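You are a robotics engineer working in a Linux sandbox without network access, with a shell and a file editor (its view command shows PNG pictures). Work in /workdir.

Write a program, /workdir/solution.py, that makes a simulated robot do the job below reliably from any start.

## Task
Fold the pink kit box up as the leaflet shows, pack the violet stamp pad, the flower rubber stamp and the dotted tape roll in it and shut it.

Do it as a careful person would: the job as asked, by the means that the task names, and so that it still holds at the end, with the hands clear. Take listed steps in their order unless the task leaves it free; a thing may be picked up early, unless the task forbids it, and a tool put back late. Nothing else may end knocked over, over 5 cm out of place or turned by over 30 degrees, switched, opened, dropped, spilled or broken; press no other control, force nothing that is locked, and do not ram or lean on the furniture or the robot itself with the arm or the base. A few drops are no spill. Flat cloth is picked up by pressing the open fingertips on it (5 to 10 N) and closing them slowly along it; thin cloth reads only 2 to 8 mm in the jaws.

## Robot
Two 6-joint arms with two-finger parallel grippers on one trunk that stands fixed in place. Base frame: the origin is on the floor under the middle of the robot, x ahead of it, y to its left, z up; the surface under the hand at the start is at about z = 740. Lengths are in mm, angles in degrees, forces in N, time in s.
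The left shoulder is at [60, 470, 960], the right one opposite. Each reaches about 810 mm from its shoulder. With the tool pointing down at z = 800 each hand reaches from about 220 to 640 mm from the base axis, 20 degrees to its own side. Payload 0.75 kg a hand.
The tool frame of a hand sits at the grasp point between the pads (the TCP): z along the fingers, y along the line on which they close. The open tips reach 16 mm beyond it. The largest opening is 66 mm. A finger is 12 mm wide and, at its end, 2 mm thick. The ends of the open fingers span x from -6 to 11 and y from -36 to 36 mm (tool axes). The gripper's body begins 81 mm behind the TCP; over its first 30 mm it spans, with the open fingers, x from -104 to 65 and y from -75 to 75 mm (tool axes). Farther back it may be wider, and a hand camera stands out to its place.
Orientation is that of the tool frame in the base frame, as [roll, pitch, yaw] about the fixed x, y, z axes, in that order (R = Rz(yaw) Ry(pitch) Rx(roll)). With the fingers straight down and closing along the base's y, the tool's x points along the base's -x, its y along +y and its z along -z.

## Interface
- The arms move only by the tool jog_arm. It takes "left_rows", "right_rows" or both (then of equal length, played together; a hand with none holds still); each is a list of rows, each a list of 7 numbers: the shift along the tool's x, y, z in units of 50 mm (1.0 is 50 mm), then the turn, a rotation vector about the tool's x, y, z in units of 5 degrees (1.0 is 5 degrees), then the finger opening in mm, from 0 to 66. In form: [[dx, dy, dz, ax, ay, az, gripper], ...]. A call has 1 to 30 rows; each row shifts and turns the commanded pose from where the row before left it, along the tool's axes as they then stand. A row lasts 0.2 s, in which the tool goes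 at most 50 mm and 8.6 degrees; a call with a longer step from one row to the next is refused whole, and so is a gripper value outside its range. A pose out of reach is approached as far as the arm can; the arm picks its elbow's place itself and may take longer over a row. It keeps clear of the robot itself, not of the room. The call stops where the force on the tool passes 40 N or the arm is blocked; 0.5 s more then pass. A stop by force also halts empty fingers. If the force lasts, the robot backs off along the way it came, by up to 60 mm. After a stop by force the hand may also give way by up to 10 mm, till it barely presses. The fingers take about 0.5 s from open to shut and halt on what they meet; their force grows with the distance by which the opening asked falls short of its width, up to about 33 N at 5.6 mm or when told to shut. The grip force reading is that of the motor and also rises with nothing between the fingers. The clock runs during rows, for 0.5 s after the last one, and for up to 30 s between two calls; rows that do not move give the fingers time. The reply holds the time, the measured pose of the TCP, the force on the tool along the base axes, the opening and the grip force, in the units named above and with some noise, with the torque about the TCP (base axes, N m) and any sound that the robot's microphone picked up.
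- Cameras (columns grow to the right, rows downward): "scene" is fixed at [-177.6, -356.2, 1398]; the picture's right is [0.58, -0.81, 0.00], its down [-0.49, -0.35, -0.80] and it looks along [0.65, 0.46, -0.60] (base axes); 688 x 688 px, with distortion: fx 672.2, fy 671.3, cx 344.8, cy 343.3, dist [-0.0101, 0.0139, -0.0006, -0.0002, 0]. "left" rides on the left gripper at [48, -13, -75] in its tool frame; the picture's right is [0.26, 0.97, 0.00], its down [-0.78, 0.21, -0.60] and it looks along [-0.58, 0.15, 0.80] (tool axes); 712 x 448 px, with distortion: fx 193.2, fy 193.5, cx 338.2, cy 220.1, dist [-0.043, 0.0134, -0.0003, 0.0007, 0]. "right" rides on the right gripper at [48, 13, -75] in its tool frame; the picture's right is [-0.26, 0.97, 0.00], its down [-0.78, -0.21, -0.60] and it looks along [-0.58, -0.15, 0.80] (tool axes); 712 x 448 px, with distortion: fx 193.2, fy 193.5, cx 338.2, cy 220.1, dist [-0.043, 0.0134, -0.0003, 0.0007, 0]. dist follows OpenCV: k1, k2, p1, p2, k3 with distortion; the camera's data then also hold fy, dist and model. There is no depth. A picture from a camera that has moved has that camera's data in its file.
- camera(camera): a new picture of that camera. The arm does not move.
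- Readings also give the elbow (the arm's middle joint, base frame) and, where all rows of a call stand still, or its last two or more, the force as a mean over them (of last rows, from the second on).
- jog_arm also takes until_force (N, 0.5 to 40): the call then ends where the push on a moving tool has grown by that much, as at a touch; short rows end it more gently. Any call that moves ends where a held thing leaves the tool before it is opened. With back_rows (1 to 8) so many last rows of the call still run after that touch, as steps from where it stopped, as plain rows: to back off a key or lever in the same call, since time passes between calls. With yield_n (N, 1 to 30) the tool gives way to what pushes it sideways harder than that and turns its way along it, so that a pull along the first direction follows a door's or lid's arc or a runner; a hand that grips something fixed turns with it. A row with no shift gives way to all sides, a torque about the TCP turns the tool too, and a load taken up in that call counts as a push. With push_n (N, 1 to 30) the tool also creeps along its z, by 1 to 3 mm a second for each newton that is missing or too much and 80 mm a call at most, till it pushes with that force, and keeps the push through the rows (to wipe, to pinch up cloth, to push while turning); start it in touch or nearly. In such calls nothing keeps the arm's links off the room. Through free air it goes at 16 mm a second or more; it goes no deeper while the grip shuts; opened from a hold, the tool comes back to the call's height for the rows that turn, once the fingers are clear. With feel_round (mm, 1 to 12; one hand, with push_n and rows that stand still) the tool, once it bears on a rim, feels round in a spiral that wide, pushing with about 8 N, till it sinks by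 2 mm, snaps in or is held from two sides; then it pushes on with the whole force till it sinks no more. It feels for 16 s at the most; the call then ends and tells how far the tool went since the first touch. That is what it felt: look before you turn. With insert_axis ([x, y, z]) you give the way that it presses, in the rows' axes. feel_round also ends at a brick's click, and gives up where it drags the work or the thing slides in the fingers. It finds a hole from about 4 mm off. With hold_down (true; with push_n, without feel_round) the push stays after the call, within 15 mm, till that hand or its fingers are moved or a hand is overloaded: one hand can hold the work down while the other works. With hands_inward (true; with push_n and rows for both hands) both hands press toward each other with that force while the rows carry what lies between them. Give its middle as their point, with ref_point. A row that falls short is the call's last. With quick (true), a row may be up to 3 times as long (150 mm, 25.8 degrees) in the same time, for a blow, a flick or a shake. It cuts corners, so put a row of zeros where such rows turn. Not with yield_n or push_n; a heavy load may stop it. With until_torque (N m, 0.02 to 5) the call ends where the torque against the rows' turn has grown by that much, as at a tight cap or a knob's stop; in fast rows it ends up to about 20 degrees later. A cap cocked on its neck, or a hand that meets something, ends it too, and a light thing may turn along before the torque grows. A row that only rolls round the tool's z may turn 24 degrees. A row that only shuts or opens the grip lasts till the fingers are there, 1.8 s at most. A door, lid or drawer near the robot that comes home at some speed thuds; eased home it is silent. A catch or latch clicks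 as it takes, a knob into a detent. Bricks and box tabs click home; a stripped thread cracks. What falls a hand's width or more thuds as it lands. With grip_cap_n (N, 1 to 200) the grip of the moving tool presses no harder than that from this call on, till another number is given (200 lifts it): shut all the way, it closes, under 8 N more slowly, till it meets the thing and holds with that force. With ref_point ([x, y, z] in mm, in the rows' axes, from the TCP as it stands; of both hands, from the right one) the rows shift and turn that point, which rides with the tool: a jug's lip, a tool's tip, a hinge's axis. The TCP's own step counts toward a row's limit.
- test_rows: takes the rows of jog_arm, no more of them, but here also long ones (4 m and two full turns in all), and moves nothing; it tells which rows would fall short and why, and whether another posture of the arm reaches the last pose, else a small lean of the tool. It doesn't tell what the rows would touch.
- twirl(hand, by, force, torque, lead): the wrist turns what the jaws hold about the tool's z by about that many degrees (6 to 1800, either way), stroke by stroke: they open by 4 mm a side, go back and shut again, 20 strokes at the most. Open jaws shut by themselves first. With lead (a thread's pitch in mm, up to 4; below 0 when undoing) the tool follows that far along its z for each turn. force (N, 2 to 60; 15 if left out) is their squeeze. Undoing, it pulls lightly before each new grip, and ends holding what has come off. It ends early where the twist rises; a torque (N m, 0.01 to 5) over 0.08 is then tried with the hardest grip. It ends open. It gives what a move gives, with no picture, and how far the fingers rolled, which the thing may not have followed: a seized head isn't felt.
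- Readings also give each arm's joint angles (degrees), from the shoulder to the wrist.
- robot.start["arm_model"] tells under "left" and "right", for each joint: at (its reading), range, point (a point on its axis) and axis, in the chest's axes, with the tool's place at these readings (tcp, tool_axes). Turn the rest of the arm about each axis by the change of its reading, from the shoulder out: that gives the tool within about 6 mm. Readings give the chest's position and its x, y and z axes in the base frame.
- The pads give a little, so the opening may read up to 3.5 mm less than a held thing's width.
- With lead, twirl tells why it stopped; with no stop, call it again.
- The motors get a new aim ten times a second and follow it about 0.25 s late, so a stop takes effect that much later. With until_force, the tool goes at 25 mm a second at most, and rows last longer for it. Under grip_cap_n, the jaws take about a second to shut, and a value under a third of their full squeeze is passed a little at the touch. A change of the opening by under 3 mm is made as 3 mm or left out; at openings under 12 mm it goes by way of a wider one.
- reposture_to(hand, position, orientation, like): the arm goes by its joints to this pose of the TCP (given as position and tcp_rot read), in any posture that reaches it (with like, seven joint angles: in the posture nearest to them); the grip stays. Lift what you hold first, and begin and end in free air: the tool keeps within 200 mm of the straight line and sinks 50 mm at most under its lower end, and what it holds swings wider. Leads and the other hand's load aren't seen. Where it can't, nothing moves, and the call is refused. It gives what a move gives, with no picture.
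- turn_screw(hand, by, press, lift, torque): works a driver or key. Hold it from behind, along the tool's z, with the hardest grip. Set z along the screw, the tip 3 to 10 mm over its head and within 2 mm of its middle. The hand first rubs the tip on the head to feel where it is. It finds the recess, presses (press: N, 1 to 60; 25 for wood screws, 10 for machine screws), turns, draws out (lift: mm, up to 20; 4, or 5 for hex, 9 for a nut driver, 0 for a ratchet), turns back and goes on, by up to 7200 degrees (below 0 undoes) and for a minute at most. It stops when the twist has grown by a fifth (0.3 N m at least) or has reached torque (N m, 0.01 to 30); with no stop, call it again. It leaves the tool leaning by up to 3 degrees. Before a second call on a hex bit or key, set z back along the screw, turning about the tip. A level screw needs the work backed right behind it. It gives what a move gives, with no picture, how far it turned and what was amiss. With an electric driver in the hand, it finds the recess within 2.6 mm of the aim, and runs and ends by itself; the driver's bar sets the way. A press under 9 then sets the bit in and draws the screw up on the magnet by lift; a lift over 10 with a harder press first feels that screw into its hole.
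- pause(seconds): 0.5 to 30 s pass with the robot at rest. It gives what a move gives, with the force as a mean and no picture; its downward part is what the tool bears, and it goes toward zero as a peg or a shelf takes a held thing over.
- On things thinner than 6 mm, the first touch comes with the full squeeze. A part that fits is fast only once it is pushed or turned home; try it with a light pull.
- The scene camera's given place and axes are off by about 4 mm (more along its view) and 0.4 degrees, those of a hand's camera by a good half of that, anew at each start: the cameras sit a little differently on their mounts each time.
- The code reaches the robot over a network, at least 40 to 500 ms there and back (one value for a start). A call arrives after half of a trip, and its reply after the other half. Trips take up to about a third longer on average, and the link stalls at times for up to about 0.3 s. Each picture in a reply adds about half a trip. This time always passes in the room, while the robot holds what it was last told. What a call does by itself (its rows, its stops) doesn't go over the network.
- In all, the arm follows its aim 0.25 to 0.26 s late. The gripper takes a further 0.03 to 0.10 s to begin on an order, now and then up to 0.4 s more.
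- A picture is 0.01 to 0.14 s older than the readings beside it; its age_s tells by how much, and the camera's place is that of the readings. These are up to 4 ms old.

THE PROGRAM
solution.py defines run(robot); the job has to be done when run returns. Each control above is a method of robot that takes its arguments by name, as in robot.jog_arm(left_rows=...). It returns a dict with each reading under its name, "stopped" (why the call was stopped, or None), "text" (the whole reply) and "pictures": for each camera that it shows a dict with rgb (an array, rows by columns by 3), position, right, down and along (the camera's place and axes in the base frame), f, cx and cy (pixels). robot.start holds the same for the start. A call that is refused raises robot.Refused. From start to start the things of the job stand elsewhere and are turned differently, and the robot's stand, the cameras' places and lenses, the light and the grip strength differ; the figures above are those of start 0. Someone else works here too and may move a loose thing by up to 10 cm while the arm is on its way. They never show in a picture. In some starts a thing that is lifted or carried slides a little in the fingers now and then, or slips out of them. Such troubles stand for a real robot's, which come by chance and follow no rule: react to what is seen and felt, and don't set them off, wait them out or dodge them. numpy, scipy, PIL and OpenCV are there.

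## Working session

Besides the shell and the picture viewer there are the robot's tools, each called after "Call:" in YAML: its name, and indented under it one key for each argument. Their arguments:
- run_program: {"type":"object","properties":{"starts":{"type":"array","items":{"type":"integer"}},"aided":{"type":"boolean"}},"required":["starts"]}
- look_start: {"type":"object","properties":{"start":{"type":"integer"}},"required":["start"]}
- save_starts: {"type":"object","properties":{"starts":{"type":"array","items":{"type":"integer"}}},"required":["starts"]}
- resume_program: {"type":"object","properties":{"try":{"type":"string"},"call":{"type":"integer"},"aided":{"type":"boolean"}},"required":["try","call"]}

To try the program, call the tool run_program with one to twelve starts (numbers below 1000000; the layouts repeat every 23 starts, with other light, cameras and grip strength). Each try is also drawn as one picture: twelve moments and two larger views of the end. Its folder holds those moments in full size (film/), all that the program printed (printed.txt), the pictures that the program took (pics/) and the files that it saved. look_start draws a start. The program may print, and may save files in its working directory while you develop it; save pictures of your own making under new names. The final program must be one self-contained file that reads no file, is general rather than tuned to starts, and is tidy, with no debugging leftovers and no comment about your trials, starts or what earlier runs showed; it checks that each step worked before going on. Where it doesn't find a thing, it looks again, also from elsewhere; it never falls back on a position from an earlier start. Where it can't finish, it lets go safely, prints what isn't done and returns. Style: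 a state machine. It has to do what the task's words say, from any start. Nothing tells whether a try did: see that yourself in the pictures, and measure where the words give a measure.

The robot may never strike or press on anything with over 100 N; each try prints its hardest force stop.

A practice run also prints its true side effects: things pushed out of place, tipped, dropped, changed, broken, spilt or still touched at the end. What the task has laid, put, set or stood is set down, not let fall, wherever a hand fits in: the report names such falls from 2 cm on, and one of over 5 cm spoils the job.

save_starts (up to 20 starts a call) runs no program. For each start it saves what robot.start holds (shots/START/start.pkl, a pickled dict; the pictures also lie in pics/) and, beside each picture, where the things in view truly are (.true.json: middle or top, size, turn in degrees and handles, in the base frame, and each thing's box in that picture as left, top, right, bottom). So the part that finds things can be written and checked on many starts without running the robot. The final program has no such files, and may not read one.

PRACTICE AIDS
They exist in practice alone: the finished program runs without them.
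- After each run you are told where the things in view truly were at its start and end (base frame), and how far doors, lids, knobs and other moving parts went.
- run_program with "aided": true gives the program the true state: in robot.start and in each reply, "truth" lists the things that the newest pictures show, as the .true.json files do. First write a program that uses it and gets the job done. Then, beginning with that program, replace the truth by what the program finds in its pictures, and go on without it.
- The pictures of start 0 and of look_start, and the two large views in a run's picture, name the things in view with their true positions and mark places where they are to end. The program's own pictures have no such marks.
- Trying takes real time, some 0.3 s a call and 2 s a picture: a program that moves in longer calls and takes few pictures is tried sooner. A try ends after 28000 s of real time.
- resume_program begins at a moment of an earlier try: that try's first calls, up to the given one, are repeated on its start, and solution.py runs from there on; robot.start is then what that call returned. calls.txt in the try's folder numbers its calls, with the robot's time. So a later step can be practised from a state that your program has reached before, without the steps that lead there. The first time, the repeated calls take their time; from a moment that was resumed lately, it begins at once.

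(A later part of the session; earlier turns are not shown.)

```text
truly, parts that move: pink kit box left back ear turns from 90 (shut) to 0 (open) degrees: 0 at the start, -2.9 to 146.8 on the way, 89.6 at the end; pink kit box left side turns from 90 (shut) to 0 (open) degrees: 0 at the start, 0 to 135.9 on the way, 89.8 at the end; pink kit box back wall turns from 90 (shut) to 0 (open) degrees: -0 at the start, -0.8 to 90.5 on the way, 87.6 at the end; pink kit box left lid wing turns from 90 (shut) to 0 (open) degrees: 0 at the start, 0 to 155.9 on the way, 90.5 at the end; pink kit box left front ear turns from 90 (shut) to 0 (open) degrees: -0 at the start, -2.9 to 146.6 on the way, 89.6 at the end; pink kit box lid turns from 90 (shut) to 0 (open) degrees: -0 at the start, -0.7 to 95.2 on the way, 95.2 at the end; pink kit box front wall turns from 90 (shut) to 0 (open) degrees: -0 at the start, -0.1 to 90.6 on the way, 89.5 at the end; pink kit box wall top turns from 90 (shut) to 0 (open) degrees: -0 at the start, -0.1 to 96 on the way, 80.6 at the end
The box is folded, packed and shut.

start 87: the program ran to its end; ended at 2139 s after 844 calls; force stops 0; side effects: none; picture: runs/065_start87/film.png
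truly, at the start (base frame, mm): pink kit box middle [484.0, 82.0, 741.0], turned -4.0 degrees; violet stamp pad middle [595.0, -175.0, 748.0], turned 33.0 degrees; pink kit box inside top [484.0, 83.0, 743.0], turned -4.0 degrees; flower rubber stamp middle [465.0, -238.0, 749.0], turned 149.0 degrees; dotted tape roll middle [504.0, -157.0, 749.0], turned 160.0 degrees; pink kit box left side middle [368.0, 90.0, 741.0], turned to 0.0 degrees (shut 90.0, open 0.0); pink kit box left front ear middle [361.0, -7.0, 741.0], turned to -0.0 degrees (shut 90.0, open 0.0); pink kit box inner wall middle [473.0, -69.0, 741.0], turned to -0.0 degrees (shut 90.0, open 0.0); pink kit box left back ear middle [375.0, 185.0, 741.0], turned to 0.0 degrees (shut 90.0, open 0.0); pink kit box wall top middle [475.0, -42.0, 741.0], turned to -0.0 degrees (shut 90.0, open 0.0); pink kit box front wall middle [477.0, -14.0, 741.0], turned to -0.0 degrees (shut 90.0, open 0.0); pink kit box left lid wing middle [392.0, 279.0, 741.0], turned to 0.0 degrees (shut 90.0, open 0.0); pink kit box back wall middle [491.0, 178.0, 741.0], turned to -0.0 degrees (shut 90.0, open 0.0); pink kit box right front ear middle [593.0, -24.0, 741.0], turned to -0.0 degrees (shut 90.0, open 0.0); pink kit box lid middle [497.0, 269.0, 741.0], turned to -0.0 degrees (shut 90.0, open 0.0); spacing quad middle [343.0, -629.0, 749.0], turned -90.0 degrees
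truly, at the end (base frame, mm): pink kit box middle [403.0, -117.0, 741.0], turned -3.0 degrees; violet stamp pad middle [402.0, -118.0, 751.0], turned 87.0 degrees; pink kit box inside top [403.0, -115.0, 743.0], turned -3.0 degrees; flower rubber stamp middle [350.0, -113.0, 752.0], turned 87.0 degrees; pink kit box wall top middle [399.0, -185.0, 791.0], turned to 80.1 degrees (shut 90.0, open 0.0); pink kit box left front ear middle [337.0, -181.0, 766.0], turned to 89.6 degrees (shut 90.0, open 0.0); pink kit box front wall middle [399.0, -188.0, 766.0], turned to 89.5 degrees (shut 90.0, open 0.0); pink kit box inner wall middle [399.0, -181.0, 768.0], turned to 98.9 degrees (shut 90.0, open 0.0); poster letter h middle [265.0, -629.0, 752.0], turned -90.0 degrees; pink kit box lid flap middle [400.0, -177.0, 765.0], turned to 85.0 degrees (shut 90.0, open 0.0); spacing quad middle [343.0, -629.0, 749.0], turned -90.0 degrees; red swatch pad middle [395.0, 630.0, 752.0], turned -90.0 degrees; spine bar middle [451.0, 630.0, 751.0], turned -90.0 degrees; pink kit box left side middle [312.0, -111.0, 766.0], turned to 89.9 degrees (shut 90.0, open 0.0); pink kit box left lid wing middle [317.0, -107.0, 769.0], turned to 90.5 degrees (shut 90.0, open 0.0); pink kit box lid middle [404.0, -110.0, 788.0], turned to 94.7 degrees (shut 90.0, open 0.0)
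truly, parts that move: pink kit box left side turns from 90 (shut) to 0 (open) degrees: 0 at the start, 0 to 135.4 on the way, 89.9 at the end; pink kit box left front ear turns from 90 (shut) to 0 (open) degrees: -0 at the start, -2 to 146.5 on the way, 89.6 at the end; pink kit box inner wall turns from 90 (shut) to 0 (open) degrees: -0 at the start, -0 to 108.3 on the way, 98.9 at the end; pink kit box left back ear turns from 90 (shut) to 0 (open) degrees: 0 at the start, -2 to 145.9 on the way, 89.4 at the end; pink kit box wall top turns from 90 (shut) to 0 (open) degrees: -0 at the start, -0.1 to 98.1 on the way, 80.1 at the end; pink kit box front wall turns from 90 (shut) to 0 (open) degrees: -0 at the start, -0.1 to 90.5 on the way, 89.5 at the end; pink kit box left lid wing turns from 90 (shut) to 0 (open) degrees: 0 at the start, 0 to 151.9 on the way, 90.5 at the end; pink kit box back wall turns from 90 (shut) to 0 (open) degrees: -0 at the start, -0.8 to 90.5 on the way, 87.6 at the end
The box is folded, packed and shut.

start 91: the program ran to its end; ended at 2120 s after 829 calls; force stops 0; side effects: none; picture: runs/065_start91/film.png
truly, at the start (base frame, mm): pink kit box middle [467.0, 149.0, 741.0], turned -20.0 degrees; violet stamp pad middle [423.0, -130.0, 748.0], turned -103.0 degrees; pink kit box inside top [467.0, 151.0, 743.0], turned -20.0 degrees; flower rubber stamp middle [558.0, -77.0, 749.0], turned 12.0 degrees; dotted tape roll middle [518.0, -208.0, 749.0], turned -138.0 degrees; pink kit box left front ear middle [324.0, 97.0, 741.0], turned to -0.0 degrees (shut 90.0, open 0.0); pink kit box left side middle [357.0, 188.0, 741.0], turned to 0.0 degrees (shut 90.0, open 0.0); pink kit box inner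 wall middle [415.0, 6.0, 741.0], turned to 0.0 degrees (shut 90.0, open 0.0); pink kit box wall top middle [425.0, 32.0, 741.0], turned to -0.0 degrees (shut 90.0, open 0.0); pink kit box front wall middle [434.0, 58.0, 741.0], turned to -0.0 degrees (shut 90.0, open 0.0); pink kit box left back ear middle [390.0, 278.0, 741.0], turned to 0.0 degrees (shut 90.0, open 0.0); pink kit box back wall middle [499.0, 240.0, 741.0], turned to -0.0 degrees (shut 90.0, open 0.0); pink kit box right front ear middle [543.0, 18.0, 741.0], turned to -0.0 degrees (shut 90.0, open 0.0); pink kit box left lid wing middle [432.0, 364.0, 741.0], turned to 0.0 degrees (shut 90.0, open 0.0); pink kit box right side middle [576.0, 110.0, 741.0], turned to 0.0 degrees (shut 90.0, open 0.0); pink kit box lid middle [530.0, 325.0, 741.0], turned to 0.0 degrees (shut 90.0, open 0.0)
truly, at the end (base frame, mm): pink kit box middle [397.0, -120.0, 741.0], turned -3.0 degrees; pink kit box inside top [397.0, -119.0, 743.0], turned -3.0 degrees; flower rubber stamp middle [344.0, -121.0, 752.0], turned -3.0 degrees; poster letter h middle [265.0, -579.0, 752.0], turned -90.0 degrees; pink kit box wall top middle [394.0, -189.0, 791.0], turned to 80.6 degrees (shut 90.0, open 0.0); spacing quad middle [343.0, -579.0, 749.0], turned -90.0 degrees; pink kit box left front ear middle [331.0, -186.0, 766.0], turned to 89.6 degrees (shut 90.0, open 0.0); pink kit box front wall middle [394.0, -192.0, 766.0], turned to 89.5 degrees (shut 90.0, open 0.0); pink kit box inner wall middle [394.0, -185.0, 767.0], turned to 98.5 degrees (shut 90.0, open 0.0); pink kit box lid flap middle [394.0, -180.0, 766.0], turned to 85.6 degrees (shut 90.0, open 0.0); pink kit box left side middle [305.0, -116.0, 766.0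], turned to 89.7 degrees (shut 90.0, open 0.0); pink kit box left lid wing middle [310.0, -112.0, 770.0], turned to 88.6 degrees (shut 90.0, open 0.0); pink kit box lid middle [397.0, -113.0, 788.0], turned to 94.2 degrees (shut 90.0, open 0.0); poster letter n middle [421.0, -645.0, 752.0], turned -90.0 degrees; red swatch pad middle [395.0, 680.0, 752.0], turned -90.0 degrees; spine bar middle [451.0, 680.0, 751.0], turned -90.0 degrees
truly, parts that move: pink kit box left front ear turns from 90 (shut) to 0 (open) degrees: -0 at the start, -3 to 146.3 on the way, 89.6 at the end; pink kit box left side turns from 90 (shut) to 0 (open) degrees: 0 at the start, 0 to 135.9 on the way, 89.7 at the end; pink kit box inner wall turns from 90 (shut) to 0 (open) degrees: 0 at the start, 0 to 108.8 on the way, 98.5 at the end; pink kit box wall top turns from 90 (shut) to 0 (open) degrees: -0 at the start, -0 to 97.2 on the way, 80.6 at the end; pink kit box front wall turns from 90 (shut) to 0 (open) degrees: -0 at the start, -0.1 to 90.7 on the way, 89.5 at the end; pink kit box left back ear turns from 90 (shut) to 0 (open) degrees: 0 at the start, -3 to 146.2 on the way, 89.4 at the end; pink kit box back wall turns from 90 (shut) to 0 (open) degrees: -0 at the start, -0.7 to 90.5 on the way, 87.6 at the end; pink kit box right front ear turns from 90 (shut) to 0 (open) degrees: -0 at the start, -1 to 128.5 on the way, 89.6 at the end
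The box is folded, packed and shut.

start 1004: the program ran to its end; ended at 2318 s after 903 calls; force stops 0; side effects: none; picture: runs/065_start1004/film.png
truly, at the start (base frame, mm): pink kit box middle [465.0, 154.0, 741.0], turned 1.0 degrees; violet stamp pad middle [375.0, -139.0, 748.0], turned -142.0 degrees; pink kit box inside top [465.0, 155.0, 743.0], turned 1.0 degrees; flower rubber stamp middle [532.0, -223.0, 749.0], turned -42.0 degrees; dotted tape roll middle [605.0, -101.0, 749.0], turned -45.0 degrees; pink kit box left side middle [349.0, 152.0, 741.0], turned to 0.0 degrees (shut 90.0, open 0.0); pink kit box left front ear middle [350.0, 54.0, 741.0], turned to -0.0 degrees (shut 90.0, open 0.0); pink kit box left back ear middle [347.0, 247.0, 741.0], turned to 0.0 degrees (shut 90.0, open 0.0); pink kit box inner wall middle [467.0, 2.0, 741.0], turned to -0.0 degrees (shut 90.0, open 0.0); pink kit box wall top middle [467.0, 30.0, 741.0], turned to -0.0 degrees (shut 90.0, open 0.0); pink kit box front wall middle [466.0, 58.0, 741.0], turned to -0.0 degrees (shut 90.0, open 0.0); pink kit box back wall middle [463.0, 250.0, 741.0], turned to -0.0 degrees (shut 90.0, open 0.0); pink kit box left lid wing middle [356.0, 342.0, 741.0], turned to 0.0 degrees (shut 90.0, open 0.0); pink kit box lid middle [461.0, 341.0, 741.0], turned to -0.0 degrees (shut 90.0, open 0.0); pink kit box right side middle [581.0, 156.0, 741.0], turned to 0.0 degrees (shut 90.0, open 0.0); pink kit box right front ear middle [582.0, 58.0, 741.0], turned to -0.0 degrees (shut 90.0, open 0.0)
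truly, at the end (base frame, mm): pink kit box middle [404.0, -119.0, 741.0], turned -1.0 degrees; violet stamp pad middle [404.0, -115.0, 751.0], turned -91.0 degrees; pink kit box inside top [404.0, -117.0, 743.0], turned -1.0 degrees; flower rubber stamp middle [351.0, -117.0, 752.0], turned 0.0 degrees; dotted tape roll middle [458.0, -117.0, 752.0], turned -75.0 degrees; pink kit box wall top middle [403.0, -187.0, 791.0], turned to 80.5 degrees (shut 90.0, open 0.0); pink kit box front wall middle [403.0, -190.0, 766.0], turned to 89.5 degrees (shut 90.0, open 0.0); poster letter h middle [265.0, -629.0, 752.0], turned -90.0 degrees; pink kit box inner wall middle [403.0, -183.0, 768.0], turned to 98.6 degrees (shut 90.0, open 0.0); spacing quad middle [343.0, -629.0, 749.0], turned -90.0 degrees; pink kit box lid flap middle [403.0, -179.0, 764.0], turned to 84.5 degrees (shut 90.0, open 0.0); red swatch pad middle [395.0, 630.0, 752.0], turned -90.0 degrees; pink kit box left side middle [312.0, -117.0, 766.0], turned to 89.8 degrees (shut 90.0, open 0.0); pink kit box right front ear middle [465.0, -188.0, 766.0], turned to 89.6 degrees (shut 90.0, open 0.0); pink kit box left lid wing middle [317.0, -112.0, 769.0], turned to 89.7 degrees (shut 90.0, open 0.0); pink kit box lid middle [404.0, -112.0, 787.0], turned to 95.2 degrees (shut 90.0, open 0.0)
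truly, parts that move: pink kit box left side turns from 90 (shut) to 0 (open) degrees: 0 at the start, 0 to 135.6 on the way, 89.8 at the end; pink kit box left front ear turns from 90 (shut) to 0 (open) degrees: -0 at the start, -2.4 to 146.5 on the way, 89.6 at the end; pink kit box left back ear turns from 90 (shut) to 0 (open) degrees: 0 at the start, -2.5 to 145.7 on the way, 89.6 at the end; pink kit box inner wall turns from 90 (shut) to 0 (open) degrees: -0 at the start, -0 to 109 on the way, 98.6 at the end; pink kit box wall top turns from 90 (shut) to 0 (open) degrees: -0 at the start, -0.1 to 92.7 on the way, 80.5 at the end; pink kit box front wall turns from 90 (shut) to 0 (open) degrees: -0 at the start, -0.1 to 90.7 on the way, 89.5 at the end; pink kit box back wall turns from 90 (shut) to 0 (open) degrees: -0 at the start, -0.7 to 90.5 on the way, 87.6 at the end; pink kit box left lid wing turns from 90 (shut) to 0 (open) degrees: 0 at the start, 0 to 152.7 on the way, 89.7 at the end
The box is folded, packed and shut.

start 1007: the program ran to its end; ended at 2229 s after 873 calls; force stops 0; side effects: none; picture: runs/065_start1007/film.png
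truly, at the start (base frame, mm): pink kit box middle [484.0, 82.0, 741.0], turned -4.0 degrees; violet stamp pad middle [595.0, -175.0, 748.0], turned 34.0 degrees; pink kit box inside top [484.0, 84.0, 743.0], turned -4.0 degrees; flower rubber stamp middle [465.0, -237.0, 749.0], turned 149.0 degrees; dotted tape roll middle [504.0, -157.0, 749.0], turned 160.0 degrees; pink kit box inner wall middle [473.0, -69.0, 741.0], turned to -0.0 degrees (shut 90.0, open 0.0); pink kit box left side middle [368.0, 90.0, 741.0], turned to 0.0 degrees (shut 90.0, open 0.0); pink kit box left back ear middle [375.0, 186.0, 741.0], turned to 0.0 degrees (shut 90.0, open 0.0); pink kit box wall top middle [475.0, -42.0, 741.0], turned to -0.0 degrees (shut 90.0, open 0.0); pink kit box front wall middle [477.0, -14.0, 741.0], turned to -0.0 degrees (shut 90.0, open 0.0); pink kit box left front ear middle [361.0, -7.0, 741.0], turned to -0.0 degrees (shut 90.0, open 0.0); pink kit box left lid wing middle [392.0, 279.0, 741.0], turned to 0.0 degrees (shut 90.0, open 0.0); pink kit box back wall middle [491.0, 178.0, 741.0], turned to -0.0 degrees (shut 90.0, open 0.0); pink kit box right front ear middle [593.0, -24.0, 741.0], turned to -0.0 degrees (shut 90.0, open 0.0); pink kit box lid middle [497.0, 269.0, 741.0], turned to -0.0 degrees (shut 90.0, open 0.0); pink kit box right side middle [600.0, 74.0, 741.0], turned to 0.0 degrees (shut 90.0, open 0.0)
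truly, at the end (base frame, mm): pink kit box middle [394.0, -122.0, 741.0], turned -3.0 degrees; violet stamp pad middle [394.0, -125.0, 751.0], turned 86.0 degrees; pink kit box inside top [395.0, -121.0, 743.0], turned -3.0 degrees; flower rubber stamp middle [342.0, -122.0, 752.0], turned 87.0 degrees; pink kit box wall top middle [391.0, -191.0, 791.0], turned to 80.6 degrees (shut 90.0, open 0.0); pink kit box left front ear middle [329.0, -187.0, 766.0], turned to 89.6 degrees (shut 90.0, open 0.0); pink kit box front wall middle [391.0, -194.0, 766.0], turned to 89.5 degrees (shut 90.0, open 0.0); pink kit box inner wall middle [391.0, -187.0, 767.0], turned to 98.5 degrees (shut 90.0, open 0.0); pink kit box lid flap middle [391.0, -182.0, 764.0], turned to 84.5 degrees (shut 90.0, open 0.0); poster letter h middle [265.0, -629.0, 752.0], turned -90.0 degrees; spacing quad middle [343.0, -629.0, 749.0], turned -90.0 degrees; red swatch pad middle [395.0, 630.0, 752.0], turned -90.0 degrees; pink kit box left side middle [303.0, -118.0, 766.0], turned to 89.8 degrees (shut 90.0, open 0.0); pink kit box left lid wing middle [308.0, -113.0, 769.0], turned to 89.3 degrees (shut 90.0, open 0.0); pink kit box lid middle [395.0, -115.0, 787.0], turned to 95.2 degrees (shut 90.0, open 0.0); spine bar middle [451.0, 630.0, 751.0], turned -90.0 degrees
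truly, parts that move: pink kit box inner wall turns from 90 (shut) to 0 (open) degrees: -0 at the start, -0 to 108.5 on the way, 98.5 at the end; pink kit box left side turns from 90 (shut) to 0 (open) degrees: 0 at the start, 0 to 134.6 on the way, 89.8 at the end; pink kit box left back ear turns from 90 (shut) to 0 (open) degrees: 0 at the start, -1.8 to 146.7 on the way, 89.4 at the end; pink kit box wall top turns from 90 (shut) to 0 (open) degrees: -0 at the start, -0.1 to 98.1 on the way, 80.6 at the end; pink kit box front wall turns from 90 (shut) to 0 (open) degrees: -0 at the start, -0.1 to 90.6 on the way, 89.5 at the end; pink kit box left front ear turns from 90 (shut) to 0 (open) degrees: -0 at the start, -1.2 to 146.1 on the way, 89.6 at the end; pink kit box left lid wing turns from 90 (shut) to 0 (open) degrees: 0 at the start, 0 to 149.7 on the way, 89.3 at the end; pink kit box back wall turns from 90 (shut) to 0 (open) degrees: -0 at the start, -0.8 to 90.5 on the way, 87.6 at the end
The box is folded, packed and shut.

start 1011: the program ran to its end; ended at 2125 s after 893 calls; force stops 0; side effects: none; picture: runs/065_start1011/film.png
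truly, at the start (base frame, mm): pink kit box middle [467.0, 149.0, 741.0], turned -20.0 degrees; violet stamp pad middle [423.0, -130.0, 748.0], turned -103.0 degrees; pink kit box inside top [467.0, 150.0, 743.0], turned -20.0 degrees; flower rubber stamp middle [558.0, -77.0, 749.0], turned 12.0 degrees; dotted tape roll middle [518.0, -209.0, 749.0], turned -138.0 degrees; pink kit box left front ear middle [325.0, 97.0, 741.0], turned to -0.0 degrees (shut 90.0, open 0.0); pink kit box left side middle [357.0, 188.0, 741.0], turned to 0.0 degrees (shut 90.0, open 0.0); pink kit box front wall middle [434.0, 58.0, 741.0], turned to -0.0 degrees (shut 90.0, open 0.0); pink kit box wall top middle [425.0, 32.0, 741.0], turned to -0.0 degrees (shut 90.0, open 0.0); pink kit box inner wall middle [415.0, 6.0, 741.0], turned to 0.0 degrees (shut 90.0, open 0.0); pink kit box left back ear middle [390.0, 278.0, 741.0], turned to 0.0 degrees (shut 90.0, open 0.0); pink kit box back wall middle [499.0, 239.0, 741.0], turned to -0.0 degrees (shut 90.0, open 0.0); pink kit box right front ear middle [543.0, 18.0, 741.0], turned to -0.0 degrees (shut 90.0, open 0.0); pink kit box right side middle [576.0, 109.0, 741.0], turned to 0.0 degrees (shut 90.0, open 0.0); pink kit box left lid wing middle [432.0, 364.0, 741.0], turned to 0.0 degrees (shut 90.0, open 0.0); pink kit box lid middle [530.0, 325.0, 741.0], turned to 0.0 degrees (shut 90.0, open 0.0)
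truly, at the end (base frame, mm): pink kit box middle [403.0, -103.0, 741.0], turned 1.0 degrees; violet stamp pad middle [406.0, -104.0, 751.0], turned -89.0 degrees; pink kit box inside top [403.0, -101.0, 743.0], turned 1.0 degrees; flower rubber stamp middle [349.0, -107.0, 752.0], turned 92.0 degrees; dotted tape roll middle [452.0, -103.0, 752.0], turned -14.0 degrees; poster letter h middle [265.0, -579.0, 752.0], turned -90.0 degrees; spacing quad middle [343.0, -579.0, 749.0], turned -90.0 degrees; pink kit box wall top middle [404.0, -172.0, 791.0], turned to 80.0 degrees (shut 90.0, open 0.0); pink kit box left front ear middle [342.0, -173.0, 766.0], turned to 89.6 degrees (shut 90.0, open 0.0); pink kit box front wall middle [404.0, -175.0, 766.0], turned to 89.5 degrees (shut 90.0, open 0.0); pink kit box inner wall middle [404.0, -168.0, 768.0], turned to 99.0 degrees (shut 90.0, open 0.0); pink kit box lid flap middle [404.0, -163.0, 767.0], turned to 85.7 degrees (shut 90.0, open 0.0); pink kit box left side middle [311.0, -105.0, 766.0], turned to 89.6 degrees (shut 90.0, open 0.0); pink kit box left lid wing middle [315.0, -101.0, 770.0], turned to 88.9 degrees (shut 90.0, open 0.0); poster letter n middle [421.0, -645.0, 752.0], turned -90.0 degrees; red swatch pad middle [395.0, 680.0, 752.0], turned -90.0 degrees
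truly, parts that move: pink kit box left front ear turns from 90 (shut) to 0 (open) degrees: -0 at the start, -3.8 to 146.6 on the way, 89.6 at the end; pink kit box left side turns from 90 (shut) to 0 (open) degrees: 0 at the start, 0 to 136.3 on the way, 89.6 at the end; pink kit box front wall turns from 90 (shut) to 0 (open) degrees: -0 at the start, -0.1 to 90.6 on the way, 89.5 at the end; pink kit box wall top turns from 90 (shut) to 0 (open) degrees: -0 at the start, -0.1 to 98.3 on the way, 80 at the end; pink kit box inner wall turns from 90 (shut) to 0 (open) degrees: 0 at the start, -0.4 to 108.6 on the way, 99 at the end; pink kit box left back ear turns from 90 (shut) to 0 (open) degrees: 0 at the start, -3.7 to 146.7 on the way, 89.4 at the end; pink kit box back wall turns from 90 (shut) to 0 (open) degrees: -0 at the start, -0.7 to 90.5 on the way, 87.5 at the end; pink kit box right front ear turns from 90 (shut) to 0 (open) degrees: -0 at the start, -9.4 to 128.5 on the way, 89.6 at the end
The box is folded, packed and shut.

start 73: the program ran to its end; ended at 2874 s after 1150 calls; force stops 0; side effects: none; picture: runs/065_start73/film.png
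truly, at the start (base frame, mm): pink kit box middle [392.0, 9.0, 741.0], turned -3.0 degrees; violet stamp pad middle [444.0, -259.0, 748.0], turned 48.0 degrees; pink kit box inside top [392.0, 11.0, 743.0], turned -3.0 degrees; flower rubber stamp middle [455.0, -346.0, 749.0], turned 93.0 degrees; dotted tape roll middle [534.0, -281.0, 749.0], turned 162.0 degrees; pink kit box inner wall middle [385.0, -143.0, 741.0], turned to -0.0 degrees (shut 90.0, open 0.0); pink kit box left side middle [276.0, 14.0, 741.0], turned to 0.0 degrees (shut 90.0, open 0.0); pink kit box left front ear middle [272.0, -83.0, 741.0], turned to -0.0 degrees (shut 90.0, open 0.0); pink kit box wall top middle [387.0, -115.0, 741.0], turned to -0.0 degrees (shut 90.0, open 0.0); pink kit box left back ear middle [280.0, 110.0, 741.0], turned to 0.0 degrees (shut 90.0, open 0.0); pink kit box front wall middle [388.0, -87.0, 741.0], turned to -0.0 degrees (shut 90.0, open 0.0); pink kit box back wall middle [396.0, 105.0, 741.0], turned to -0.0 degrees (shut 90.0, open 0.0); pink kit box right front ear middle [504.0, -94.0, 741.0], turned to -0.0 degrees (shut 90.0, open 0.0); pink kit box left lid wing middle [295.0, 204.0, 741.0], turned to 0.0 degrees (shut 90.0, open 0.0); pink kit box lid middle [400.0, 196.0, 741.0], turned to -0.0 degrees (shut 90.0, open 0.0); pink kit box right side middle [508.0, 4.0, 741.0], turned to 0.0 degrees (shut 90.0, open 0.0)
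truly, at the end (base frame, mm): pink kit box middle [388.0, -94.0, 741.0], turned -2.0 degrees; violet stamp pad middle [392.0, -94.0, 751.0], turned 87.0 degrees; pink kit box inside top [388.0, -93.0, 743.0], turned -2.0 degrees; flower rubber stamp middle [337.0, -92.0, 752.0], turned -3.0 degrees; dotted tape roll middle [447.0, -96.0, 752.0], turned 160.0 degrees; red swatch pad middle [295.0, 530.0, 752.0], turned -90.0 degrees; spine bar middle [351.0, 530.0, 751.0], turned -90.0 degrees; purple swatch pad middle [419.0, 530.0, 752.0], turned -90.0 degrees; slatted paper rest middle [410.0, 530.0, 744.0], turned -90.0 degrees; pink kit box wall top middle [385.0, -163.0, 791.0], turned to 80.5 degrees (shut 90.0, open 0.0); pink kit box left front ear middle [323.0, -160.0, 766.0], turned to 89.6 degrees (shut 90.0, open 0.0); pink kit box lid flap middle [395.0, 97.0, 888.0], turned to 70.9 degrees (shut 90.0, open 0.0); pink kit box front wall middle [385.0, -166.0, 766.0], turned to 89.5 degrees (shut 90.0, open 0.0); pink kit box inner wall middle [385.0, -159.0, 768.0], turned to 98.6 degrees (shut 90.0, open 0.0); orange swatch pad middle [497.0, 530.0, 752.0], turned -90.0 degrees; pink kit box left lid wing middle [306.0, 52.0, 838.0], turned to 89.3 degrees (shut 90.0, open 0.0)
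truly, parts that move: pink kit box inner wall turns from 90 (shut) to 0 (open) degrees: -0 at the start, -0 to 108.7 on the way, 98.6 at the end; pink kit box left side turns from 90 (shut) to 0 (open) degrees: 0 at the start, 0 to 136.6 on the way, 89.9 at the end; pink kit box left front ear turns from 90 (shut) to 0 (open) degrees: -0 at the start, -4.2 to 146.9 on the way, 89.6 at the end; pink kit box wall top turns from 90 (shut) to 0 (open) degrees: -0 at the start, -0.1 to 98.1 on the way, 80.5 at the end; pink kit box left back ear turns from 90 (shut) to 0 (open) degrees: 0 at the start, -4.2 to 146.9 on the way, 87.9 at the end; pink kit box front wall turns from 90 (shut) to 0 (open) degrees: -0 at the start, -0.1 to 90.6 on the way, 89.5 at the end; pink kit box back wall turns from 90 (shut) to 0 (open) degrees: -0 at the start, -0.8 to 89.8 on the way, 44.6 at the end; pink kit box right front ear turns from 90 (shut) to 0 (open) degrees: -0 at the start, -1.5 to 129.2 on the way, 89.6 at the end
Not done: pack the items, shut the lid

start 74: the program ran to its end; ended at 2133 s after 899 calls; force stops 0; side effects: none; picture: runs/065_start74/film.png
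truly, at the start (base frame, mm): pink kit box middle [409.0, 91.0, 741.0], turned 4.0 degrees; violet stamp pad middle [439.0, -271.0, 748.0], turned -97.0 degrees; pink kit box inside top [409.0, 93.0, 743.0], turned 4.0 degrees; flower rubber stamp middle [359.0, -169.0, 749.0], turned -69.0 degrees; dotted tape roll middle [459.0, -158.0, 749.0], turned 148.0 degrees; pink kit box left side middle [293.0, 83.0, 741.0], turned to 0.0 degrees (shut 90.0, open 0.0); pink kit box left back ear middle [286.0, 178.0, 741.0], turned to 0.0 degrees (shut 90.0, open 0.0); pink kit box back wall middle [402.0, 187.0, 741.0], turned to -0.0 degrees (shut 90.0, open 0.0); pink kit box inner wall middle [420.0, -60.0, 741.0], turned to -0.0 degrees (shut 90.0, open 0.0); pink kit box wall top middle [418.0, -33.0, 741.0], turned to -0.0 degrees (shut 90.0, open 0.0); pink kit box left front ear middle [301.0, -14.0, 741.0], turned to -0.0 degrees (shut 90.0, open 0.0); pink kit box left lid wing middle [290.0, 273.0, 741.0], turned to 0.0 degrees (shut 90.0, open 0.0); pink kit box front wall middle [416.0, -5.0, 741.0], turned to -0.0 degrees (shut 90.0, open 0.0); pink kit box lid middle [395.0, 278.0, 741.0], turned to -0.0 degrees (shut 90.0, open 0.0); pink kit box right side middle [525.0, 100.0, 741.0], turned to 0.0 degrees (shut 90.0, open 0.0); pink kit box right back ear middle [518.0, 195.0, 741.0], turned to 0.0 degrees (shut 90.0, open 0.0)
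truly, at the end (base frame, mm): pink kit box middle [395.0, -112.0, 741.0], turned -2.0 degrees; violet stamp pad middle [394.0, -110.0, 751.0], turned -92.0 degrees; pink kit box inside top [395.0, -111.0, 743.0], turned -2.0 degrees; flower rubber stamp middle [340.0, -113.0, 752.0], turned 178.0 degrees; dotted tape roll middle [449.0, -114.0, 752.0], turned 146.0 degrees; red swatch pad middle [295.0, 580.0, 752.0], turned -90.0 degrees; spine bar middle [351.0, 580.0, 751.0], turned -90.0 degrees; pink kit box wall top middle [392.0, -181.0, 791.0], turned to 80.1 degrees (shut 90.0, open 0.0); pink kit box left front ear middle [330.0, -178.0, 766.0], turned to 89.6 degrees (shut 90.0, open 0.0); purple swatch pad middle [419.0, 580.0, 752.0], turned -90.0 degrees; slatted paper rest middle [410.0, 580.0, 744.0], turned -90.0 degrees; pink kit box front wall middle [392.0, -184.0, 766.0], turned to 89.5 degrees (shut 90.0, open 0.0); pink kit box inner wall middle [392.0, -177.0, 768.0], turned to 98.9 degrees (shut 90.0, open 0.0); pink kit box lid flap middle [392.0, -172.0, 764.0], turned to 84.5 degrees (shut 90.0, open 0.0); orange swatch pad middle [497.0, 580.0, 752.0], turned -90.0 degrees; spacing quad middle [243.0, -679.0, 749.0], turned -90.0 degrees
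truly, parts that move: pink kit box left side turns from 90 (shut) to 0 (open) degrees: 0 at the start, 0 to 134.8 on the way, 89.8 at the end; pink kit box left back ear turns from 90 (shut) to 0 (open) degrees: 0 at the start, -2 to 147 on the way, 89.4 at the end; pink kit box back wall turns from 90 (shut) to 0 (open) degrees: -0 at the start, -0.7 to 90.5 on the way, 87.6 at the end; pink kit box inner wall turns from 90 (shut) to 0 (open) degrees: -0 at the start, -0 to 108.7 on the way, 98.9 at the end; pink kit box wall top turns from 90 (shut) to 0 (open) degrees: -0 at the start, -0.1 to 97.7 on the way, 80.1 at the end; pink kit box left front ear turns from 90 (shut) to 0 (open) degrees: -0 at the start, -2.9 to 146.5 on the way, 89.6 at the end; pink kit box left lid wing turns from 90 (shut) to 0 (open) degrees: 0 at the start, 0 to 150.8 on the way, 89.5 at the end; pink kit box front wall turns from 90 (shut) to 0 (open) degrees: -0 at the start, -0.1 to 90 on the way, 89.5 at the end
The box is folded, packed and shut.

start 76: the program ran to its end; ended at 2136 s after 824 calls; force stops 0; side effects: none; picture: runs/065_start76/film.png
truly, at the start (base frame, mm): pink kit box middle [388.0, 61.0, 741.0], turned -24.0 degrees; violet stamp pad middle [584.0, -258.0, 748.0], turned 163.0 degrees; pink kit box inside top [389.0, 62.0, 743.0], turned -24.0 degrees; flower rubber stamp middle [446.0, -246.0, 749.0], turned -15.0 degrees; dotted tape roll middle [315.0, -192.0, 749.0], turned -94.0 degrees; pink kit box left side middle [282.0, 107.0, 741.0], turned to 0.0 degrees (shut 90.0, open 0.0); pink kit box back wall middle [426.0, 149.0, 741.0], turned to -0.0 degrees (shut 90.0, open 0.0); pink kit box left back ear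 middle [320.0, 195.0, 741.0], turned to 0.0 degrees (shut 90.0, open 0.0); pink kit box front wall middle [350.0, -27.0, 741.0], turned to -0.0 degrees (shut 90.0, open 0.0); pink kit box left front ear middle [243.0, 18.0, 741.0], turned to -0.0 degrees (shut 90.0, open 0.0); pink kit box wall top middle [339.0, -53.0, 741.0], turned to -0.0 degrees (shut 90.0, open 0.0); pink kit box inner wall middle [328.0, -78.0, 741.0], turned to -0.0 degrees (shut 90.0, open 0.0); pink kit box right side middle [495.0, 15.0, 741.0], turned to 0.0 degrees (shut 90.0, open 0.0); pink kit box lid middle [463.0, 233.0, 741.0], turned to -0.0 degrees (shut 90.0, open 0.0); pink kit box left lid wing middle [367.0, 277.0, 741.0], turned to 0.0 degrees (shut 90.0, open 0.0); pink kit box right back ear middle [533.0, 102.0, 741.0], turned to 0.0 degrees (shut 90.0, open 0.0)
truly, at the end (base frame, mm): pink kit box middle [404.0, -109.0, 741.0], turned -3.0 degrees; pink kit box inside top [404.0, -108.0, 743.0], turned -3.0 degrees; flower rubber stamp middle [350.0, -107.0, 752.0], turned -93.0 degrees; red swatch pad middle [295.0, 580.0, 752.0], turned -90.0 degrees; spine bar middle [351.0, 580.0, 751.0], turned -90.0 degrees; pink kit box wall top middle [401.0, -178.0, 791.0], turned to 80.4 degrees (shut 90.0, open 0.0); pink kit box left front ear middle [338.0, -175.0, 766.0], turned to 89.6 degrees (shut 90.0, open 0.0); pink kit box front wall middle [401.0, -181.0, 766.0], turned to 89.5 degrees (shut 90.0, open 0.0); purple swatch pad middle [419.0, 580.0, 752.0], turned -90.0 degrees; slatted paper rest middle [410.0, 580.0, 744.0], turned -90.0 degrees; pink kit box inner wall middle [401.0, -174.0, 768.0], turned to 98.6 degrees (shut 90.0, open 0.0); pink kit box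 lid flap middle [401.0, -169.0, 767.0], turned to 85.8 degrees (shut 90.0, open 0.0); spacing quad middle [243.0, -679.0, 749.0], turned -90.0 degrees; pink kit box left side middle [312.0, -105.0, 766.0], turned to 89.7 degrees (shut 90.0, open 0.0); pink kit box left lid wing middle [317.0, -101.0, 770.0], turned to 89.4 degrees (shut 90.0, open 0.0); orange swatch pad middle [497.0, 580.0, 752.0], turned -90.0 degrees
truly, parts that move: pink kit box left side turns from 90 (shut) to 0 (open) degrees: 0 at the start, 0 to 136.2 on the way, 89.7 at the end; pink kit box back wall turns from 90 (shut) to 0 (open) degrees: -0 at the start, -0.7 to 90.5 on the way, 87.5 at the end; pink kit box left back ear turns from 90 (shut) to 0 (open) degrees: 0 at the start, -3.6 to 147.5 on the way, 89.4 at the end; pink kit box front wall turns from 90 (shut) to 0 (open) degrees: -0 at the start, -0.1 to 90.5 on the way, 89.5 at the end; pink kit box left front ear turns from 90 (shut) to 0 (open) degrees: -0 at the start, -3.6 to 146.5 on the way, 89.6 at the end; pink kit box wall top turns from 90 (shut) to 0 (open) degrees: -0 at the start, -0.1 to 97.4 on the way, 80.4 at the end; pink kit box inner wall turns from 90 (shut) to 0 (open) degrees: -0 at the start, -0 to 108.5 on the way, 98.6 at the end; pink kit box right side turns from 90 (shut) to 0 (open) degrees: 0 at the start, 0 to 135.2 on the way, 89.7 at the end
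The box is folded, packed and shut.

start 78: the program ran to its end; ended at 2363 s after 894 calls; force stops 0; side effects: none; picture: runs/065_start78/film.png
truly, at the start (base frame, mm): pink kit box middle [363.0, 126.0, 741.0], turned -37.0 degrees; violet stamp pad middle [406.0, -178.0, 748.0], turned 25.0 degrees; pink kit box inside top [364.0, 127.0, 743.0], turned -37.0 degrees; flower rubber stamp middle [509.0, -76.0, 749.0], turned 58.0 degrees; dotted tape roll middle [316.0, -140.0, 749.0], turned -28.0 degrees; pink kit box left side middle [270.0, 196.0, 741.0], turned to 0.0 degrees (shut 90.0, open 0.0); pink kit box front wall middle [305.0, 49.0, 741.0], turned to -0.0 degrees (shut 90.0, open 0.0); pink kit box left front ear middle [212.0, 117.0, 741.0], turned to -0.0 degrees (shut 90.0, open 0.0); pink kit box back wall middle [421.0, 203.0, 741.0], turned to -0.0 degrees (shut 90.0, open 0.0); pink kit box wall top middle [289.0, 26.0, 741.0], turned to -0.0 degrees (shut 90.0, open 0.0); pink kit box left back ear middle [328.0, 272.0, 741.0], turned to 0.0 degrees (shut 90.0, open 0.0); pink kit box inner wall middle [272.0, 5.0, 741.0], turned to -0.0 degrees (shut 90.0, open 0.0); pink kit box right side middle [456.0, 56.0, 741.0], turned to 0.0 degrees (shut 90.0, open 0.0); pink kit box right front ear middle [398.0, -22.0, 741.0], turned to -0.0 degrees (shut 90.0, open 0.0); pink kit box right back ear middle [513.0, 133.0, 741.0], turned to 0.0 degrees (shut 90.0, open 0.0); pink kit box lid middle [476.0, 276.0, 741.0], turned to -0.0 degrees (shut 90.0, open 0.0)
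truly, at the end (base frame, mm): pink kit box middle [395.0, -107.0, 741.0], turned -3.0 degrees; violet stamp pad middle [396.0, -103.0, 751.0], turned 88.0 degrees; pink kit box inside top [395.0, -106.0, 743.0], turned -3.0 degrees; flower rubber stamp middle [342.0, -105.0, 752.0], turned -2.0 degrees; pink kit box wall top middle [392.0, -176.0, 791.0], turned to 80.2 degrees (shut 90.0, open 0.0); pink kit box left front ear middle [330.0, -173.0, 766.0], turned to 89.6 degrees (shut 90.0, open 0.0); spine bar middle [301.0, 630.0, 751.0], turned -90.0 degrees; pink kit box front wall middle [392.0, -179.0, 766.0], turned to 89.5 degrees (shut 90.0, open 0.0); pink kit box inner wall middle [392.0, -172.0, 768.0], turned to 98.9 degrees (shut 90.0, open 0.0); pink kit box lid flap middle [392.0, -167.0, 766.0], turned to 85.6 degrees (shut 90.0, open 0.0); purple swatch pad middle [369.0, 630.0, 752.0], turned -90.0 degrees; slatted paper rest middle [360.0, 630.0, 744.0], turned -90.0 degrees; spacing quad middle [193.0, -629.0, 749.0], turned -90.0 degrees; orange swatch pad middle [447.0, 630.0, 752.0], turned -90.0 degrees; pink kit box left side middle [303.0, -103.0, 766.0], turned to 89.7 degrees (shut 90.0, open 0.0); pink kit box left lid wing middle [308.0, -99.0, 770.0], turned to 89.7 degrees (shut 90.0, open 0.0)
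truly, parts that move: pink kit box left side turns from 90 (shut) to 0 (open) degrees: 0 at the start, 0 to 137 on the way, 89.7 at the end; pink kit box front wall turns from 90 (shut) to 0 (open) degrees: -0 at the start, -0.1 to 90.7 on the way, 89.5 at the end; pink kit box left front ear turns from 90 (shut) to 0 (open) degrees: -0 at the start, -5 to 146.6 on the way, 89.6 at the end; pink kit box back wall turns from 90 (shut) to 0 (open) degrees: -0 at the start, -0.7 to 90.5 on the way, 87.6 at the end; pink kit box wall top turns from 90 (shut) to 0 (open) degrees: -0 at the start, -0.1 to 98.3 on the way, 80.2 at the end; pink kit box left back ear turns from 90 (shut) to 0 (open) degrees: 0 at the start, -5 to 147.2 on the way, 89.4 at the end; pink kit box inner wall turns from 90 (shut) to 0 (open) degrees: -0 at the start, -0 to 108 on the way, 98.9 at the end; pink kit box right side turns from 90 (shut) to 0 (open) degrees: 0 at the start, 0 to 140.6 on the way, 89.7 at the end
The box is folded, packed and shut.
```

```bash
cd /workdir; for s in 68 73; do sed -n '/== pack/,$p' runs/065_start$s/dev.txt | cut -c1-150 | head -24; done;  for s in 61 84 87 91 1004 1007 1011 74 76 78; do echo -n "--- $s "; grep -h "TROUBLE\|thud" runs/065_start$s/dev.txt | cut -c1-110 | tr '\n' '|'; tail -1 runs/065_start$s/dev.txt; done
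```

```text
735 == pack the items 1841
739  insp [391, -96, 0] (395.0, -90.0, -1.0)
739  item? rubber stamp 0.32 [555. -83. 100.] 19 ([558.0, -77.0, 749.0], 12.0, 0)
739  item? tape roll 0.3 [ 566. -221.    0.] 18 ([568.0, -216.0, 749.0], -136.0, 0)
755  moved stamp pad None [391. -94.]
759  insp [391, -96, 0] (395.0, -90.0, -1.0)
759  item? rubber stamp 0.32 [554. -83. 102.] 19 ([558.0, -77.0, 749.0], 12.0, 0)
759  item? tape roll 0.3 [ 566. -221.    0.] 18 ([568.0, -216.0, 749.0], -136.0, 0)
777  moved rubber stamp None [337. -93.]
781  insp [391, -96, 0] (395.0, -90.0, -1.0)
781  item? tape roll 0.25 [ 565. -222.    0.] 18 ([568.0, -216.0, 749.0], -136.0, 0)
797  moved tape roll None [444. -94.]
801  insp [390, -96, 0] (395.0, -90.0, -1.0)
801  item? tape roll 0.38 [451. -95.   0.] 18 ([453.0, -88.0, 752.0], -136.0, 0)
805  item? tape roll 0.34 [449. -96.   0.] 18 ([453.0, -88.0, 752.0], -136.0, 0)
809  insp [391, -96, 0] (395.0, -90.0, -1.0)
809  item? tape roll 0.39 [452. -95.   0.] 18 ([453.0, -88.0, 752.0], -136.0, 0)
813  item? tape roll 0.33 [450. -96.   0.] 18 ([453.0, -88.0, 752.0], -136.0, 0)
817  insp [391, -96, 0] (395.0, -90.0, -1.0)
817  item? tape roll 0.39 [451. -95.   0.] 18 ([453.0, -88.0, 752.0], -136.0, 0)
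821  item? tape roll 0.34 [449. -96.   0.] 18 ([453.0, -88.0, 752.0], -136.0, 0)
825  insp [391, -96, 0] (395.0, -90.0, -1.0)
825  item? tape roll 0.38 [451. -94.   0.] 18 ([453.0, -88.0, 752.0], -136.0, 0)
829  item? tape roll 0.33 [449. -96.   0.] 18 ([453.0, -88.0, 752.0], -136.0, 0)
710 == pack the items 1695
714  insp [391, -98, -2] (388.0, -94.0, -2.0)
724 STOP stopped in row 7 (right hand): the held thing left the tool; the comma
725 TROUBLE pack the items: the stamp pad is not in the fingers @ ['pack', 'g', 'move_item']
729 == pack the items 1737
732  insp [391, -99, -2] (388.0, -94.0, -2.0)
748  moved stamp pad None [392. -96.]
752  insp [391, -99, -2] (388.0, -94.0, -2.0)
768  moved rubber stamp None [338. -94.]
773  insp [391, -99, -2] (388.0, -94.0, -2.0)
789  moved tape roll None [445. -98.]
793  insp [391, -100, -2] (388.0, -94.0, -2.0)
793  item? tape roll 0.37 [ 452. -102.    0.] 18 ([447.0, -96.0, 752.0], 160.0, 0)
797  item? tape roll 0.35 [ 449. -103.    0.] 18 ([447.0, -96.0, 752.0], 160.0, 0)
801  insp [391, -99, -2] (388.0, -94.0, -2.0)
801  item? tape roll 0.37 [ 451. -101.    0.] 18 ([447.0, -96.0, 752.0], 160.0, 0)
805  item? tape roll 0.34 [ 450. -102.    0.] 18 ([447.0, -96.0, 752.0], 160.0, 0)
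809  insp [391, -100, -2] (388.0, -94.0, -2.0)
809  item? tape roll 0.37 [ 452. -101.    0.] 18 ([447.0, -96.0, 752.0], 160.0, 0)
813  item? tape roll 0.35 [ 449. -102.    0.] 18 ([447.0, -96.0, 752.0], 160.0, 0)
817  insp [391, -99, -2] (388.0, -94.0, -2.0)
817  item? tape roll 0.37 [ 451. -102.    0.] 18 ([447.0, -96.0, 752.0], 160.0, 0)
821  item? tape roll 0.34 [ 449. -102.    0.] 18 ([447.0, -96.0, 752.0], 160.0, 0)
825  insp [390, -100, -2] (388.0, -94.0, -2.0)
--- 61 920  insp [406, -113, -1]  l 93/94.6
--- 84 844  insp [411, -128, 0]  l 92/95.2
--- 87 705 TROUBLE pack the items: the stamp pad is not in the fingers @ ['pack', 'g', 'move_item']|724 TROUBLE pack the items: the stamp pad is not in the fingers @ ['pack', 'g', 'move_item']|841  insp [397, -117, -3]  l 93/94.7
--- 91 826  insp [395, -127, -3]  l 91/94.2
--- 1004 900  insp [408, -120, 0]  l 92/95.2
--- 1007 47 TROUBLE place the blank: the rubber stamp is not in the fingers @ ['bring_to', 'clear_the_way', 'g', 'move_|870  insp [388, -123, -2]  l 93/95.2
--- 1011 771 TROUBLE pack the items: the rubber stamp is not in the fingers @ ['pack', 'g', 'move_item']|789 TROUBLE pack the items: the rubber stamp is not in the fingers @ ['pack', 'g', 'move_item']|890  insp [398, -107, 0]  l 91/94.1
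--- 74 896  insp [391, -109, -2]  l 91/95.2
--- 76 821  insp [398, -112, -3]  l 91/93.9
--- 78 891  insp [394, -110, -2]  l 92/94.2
```

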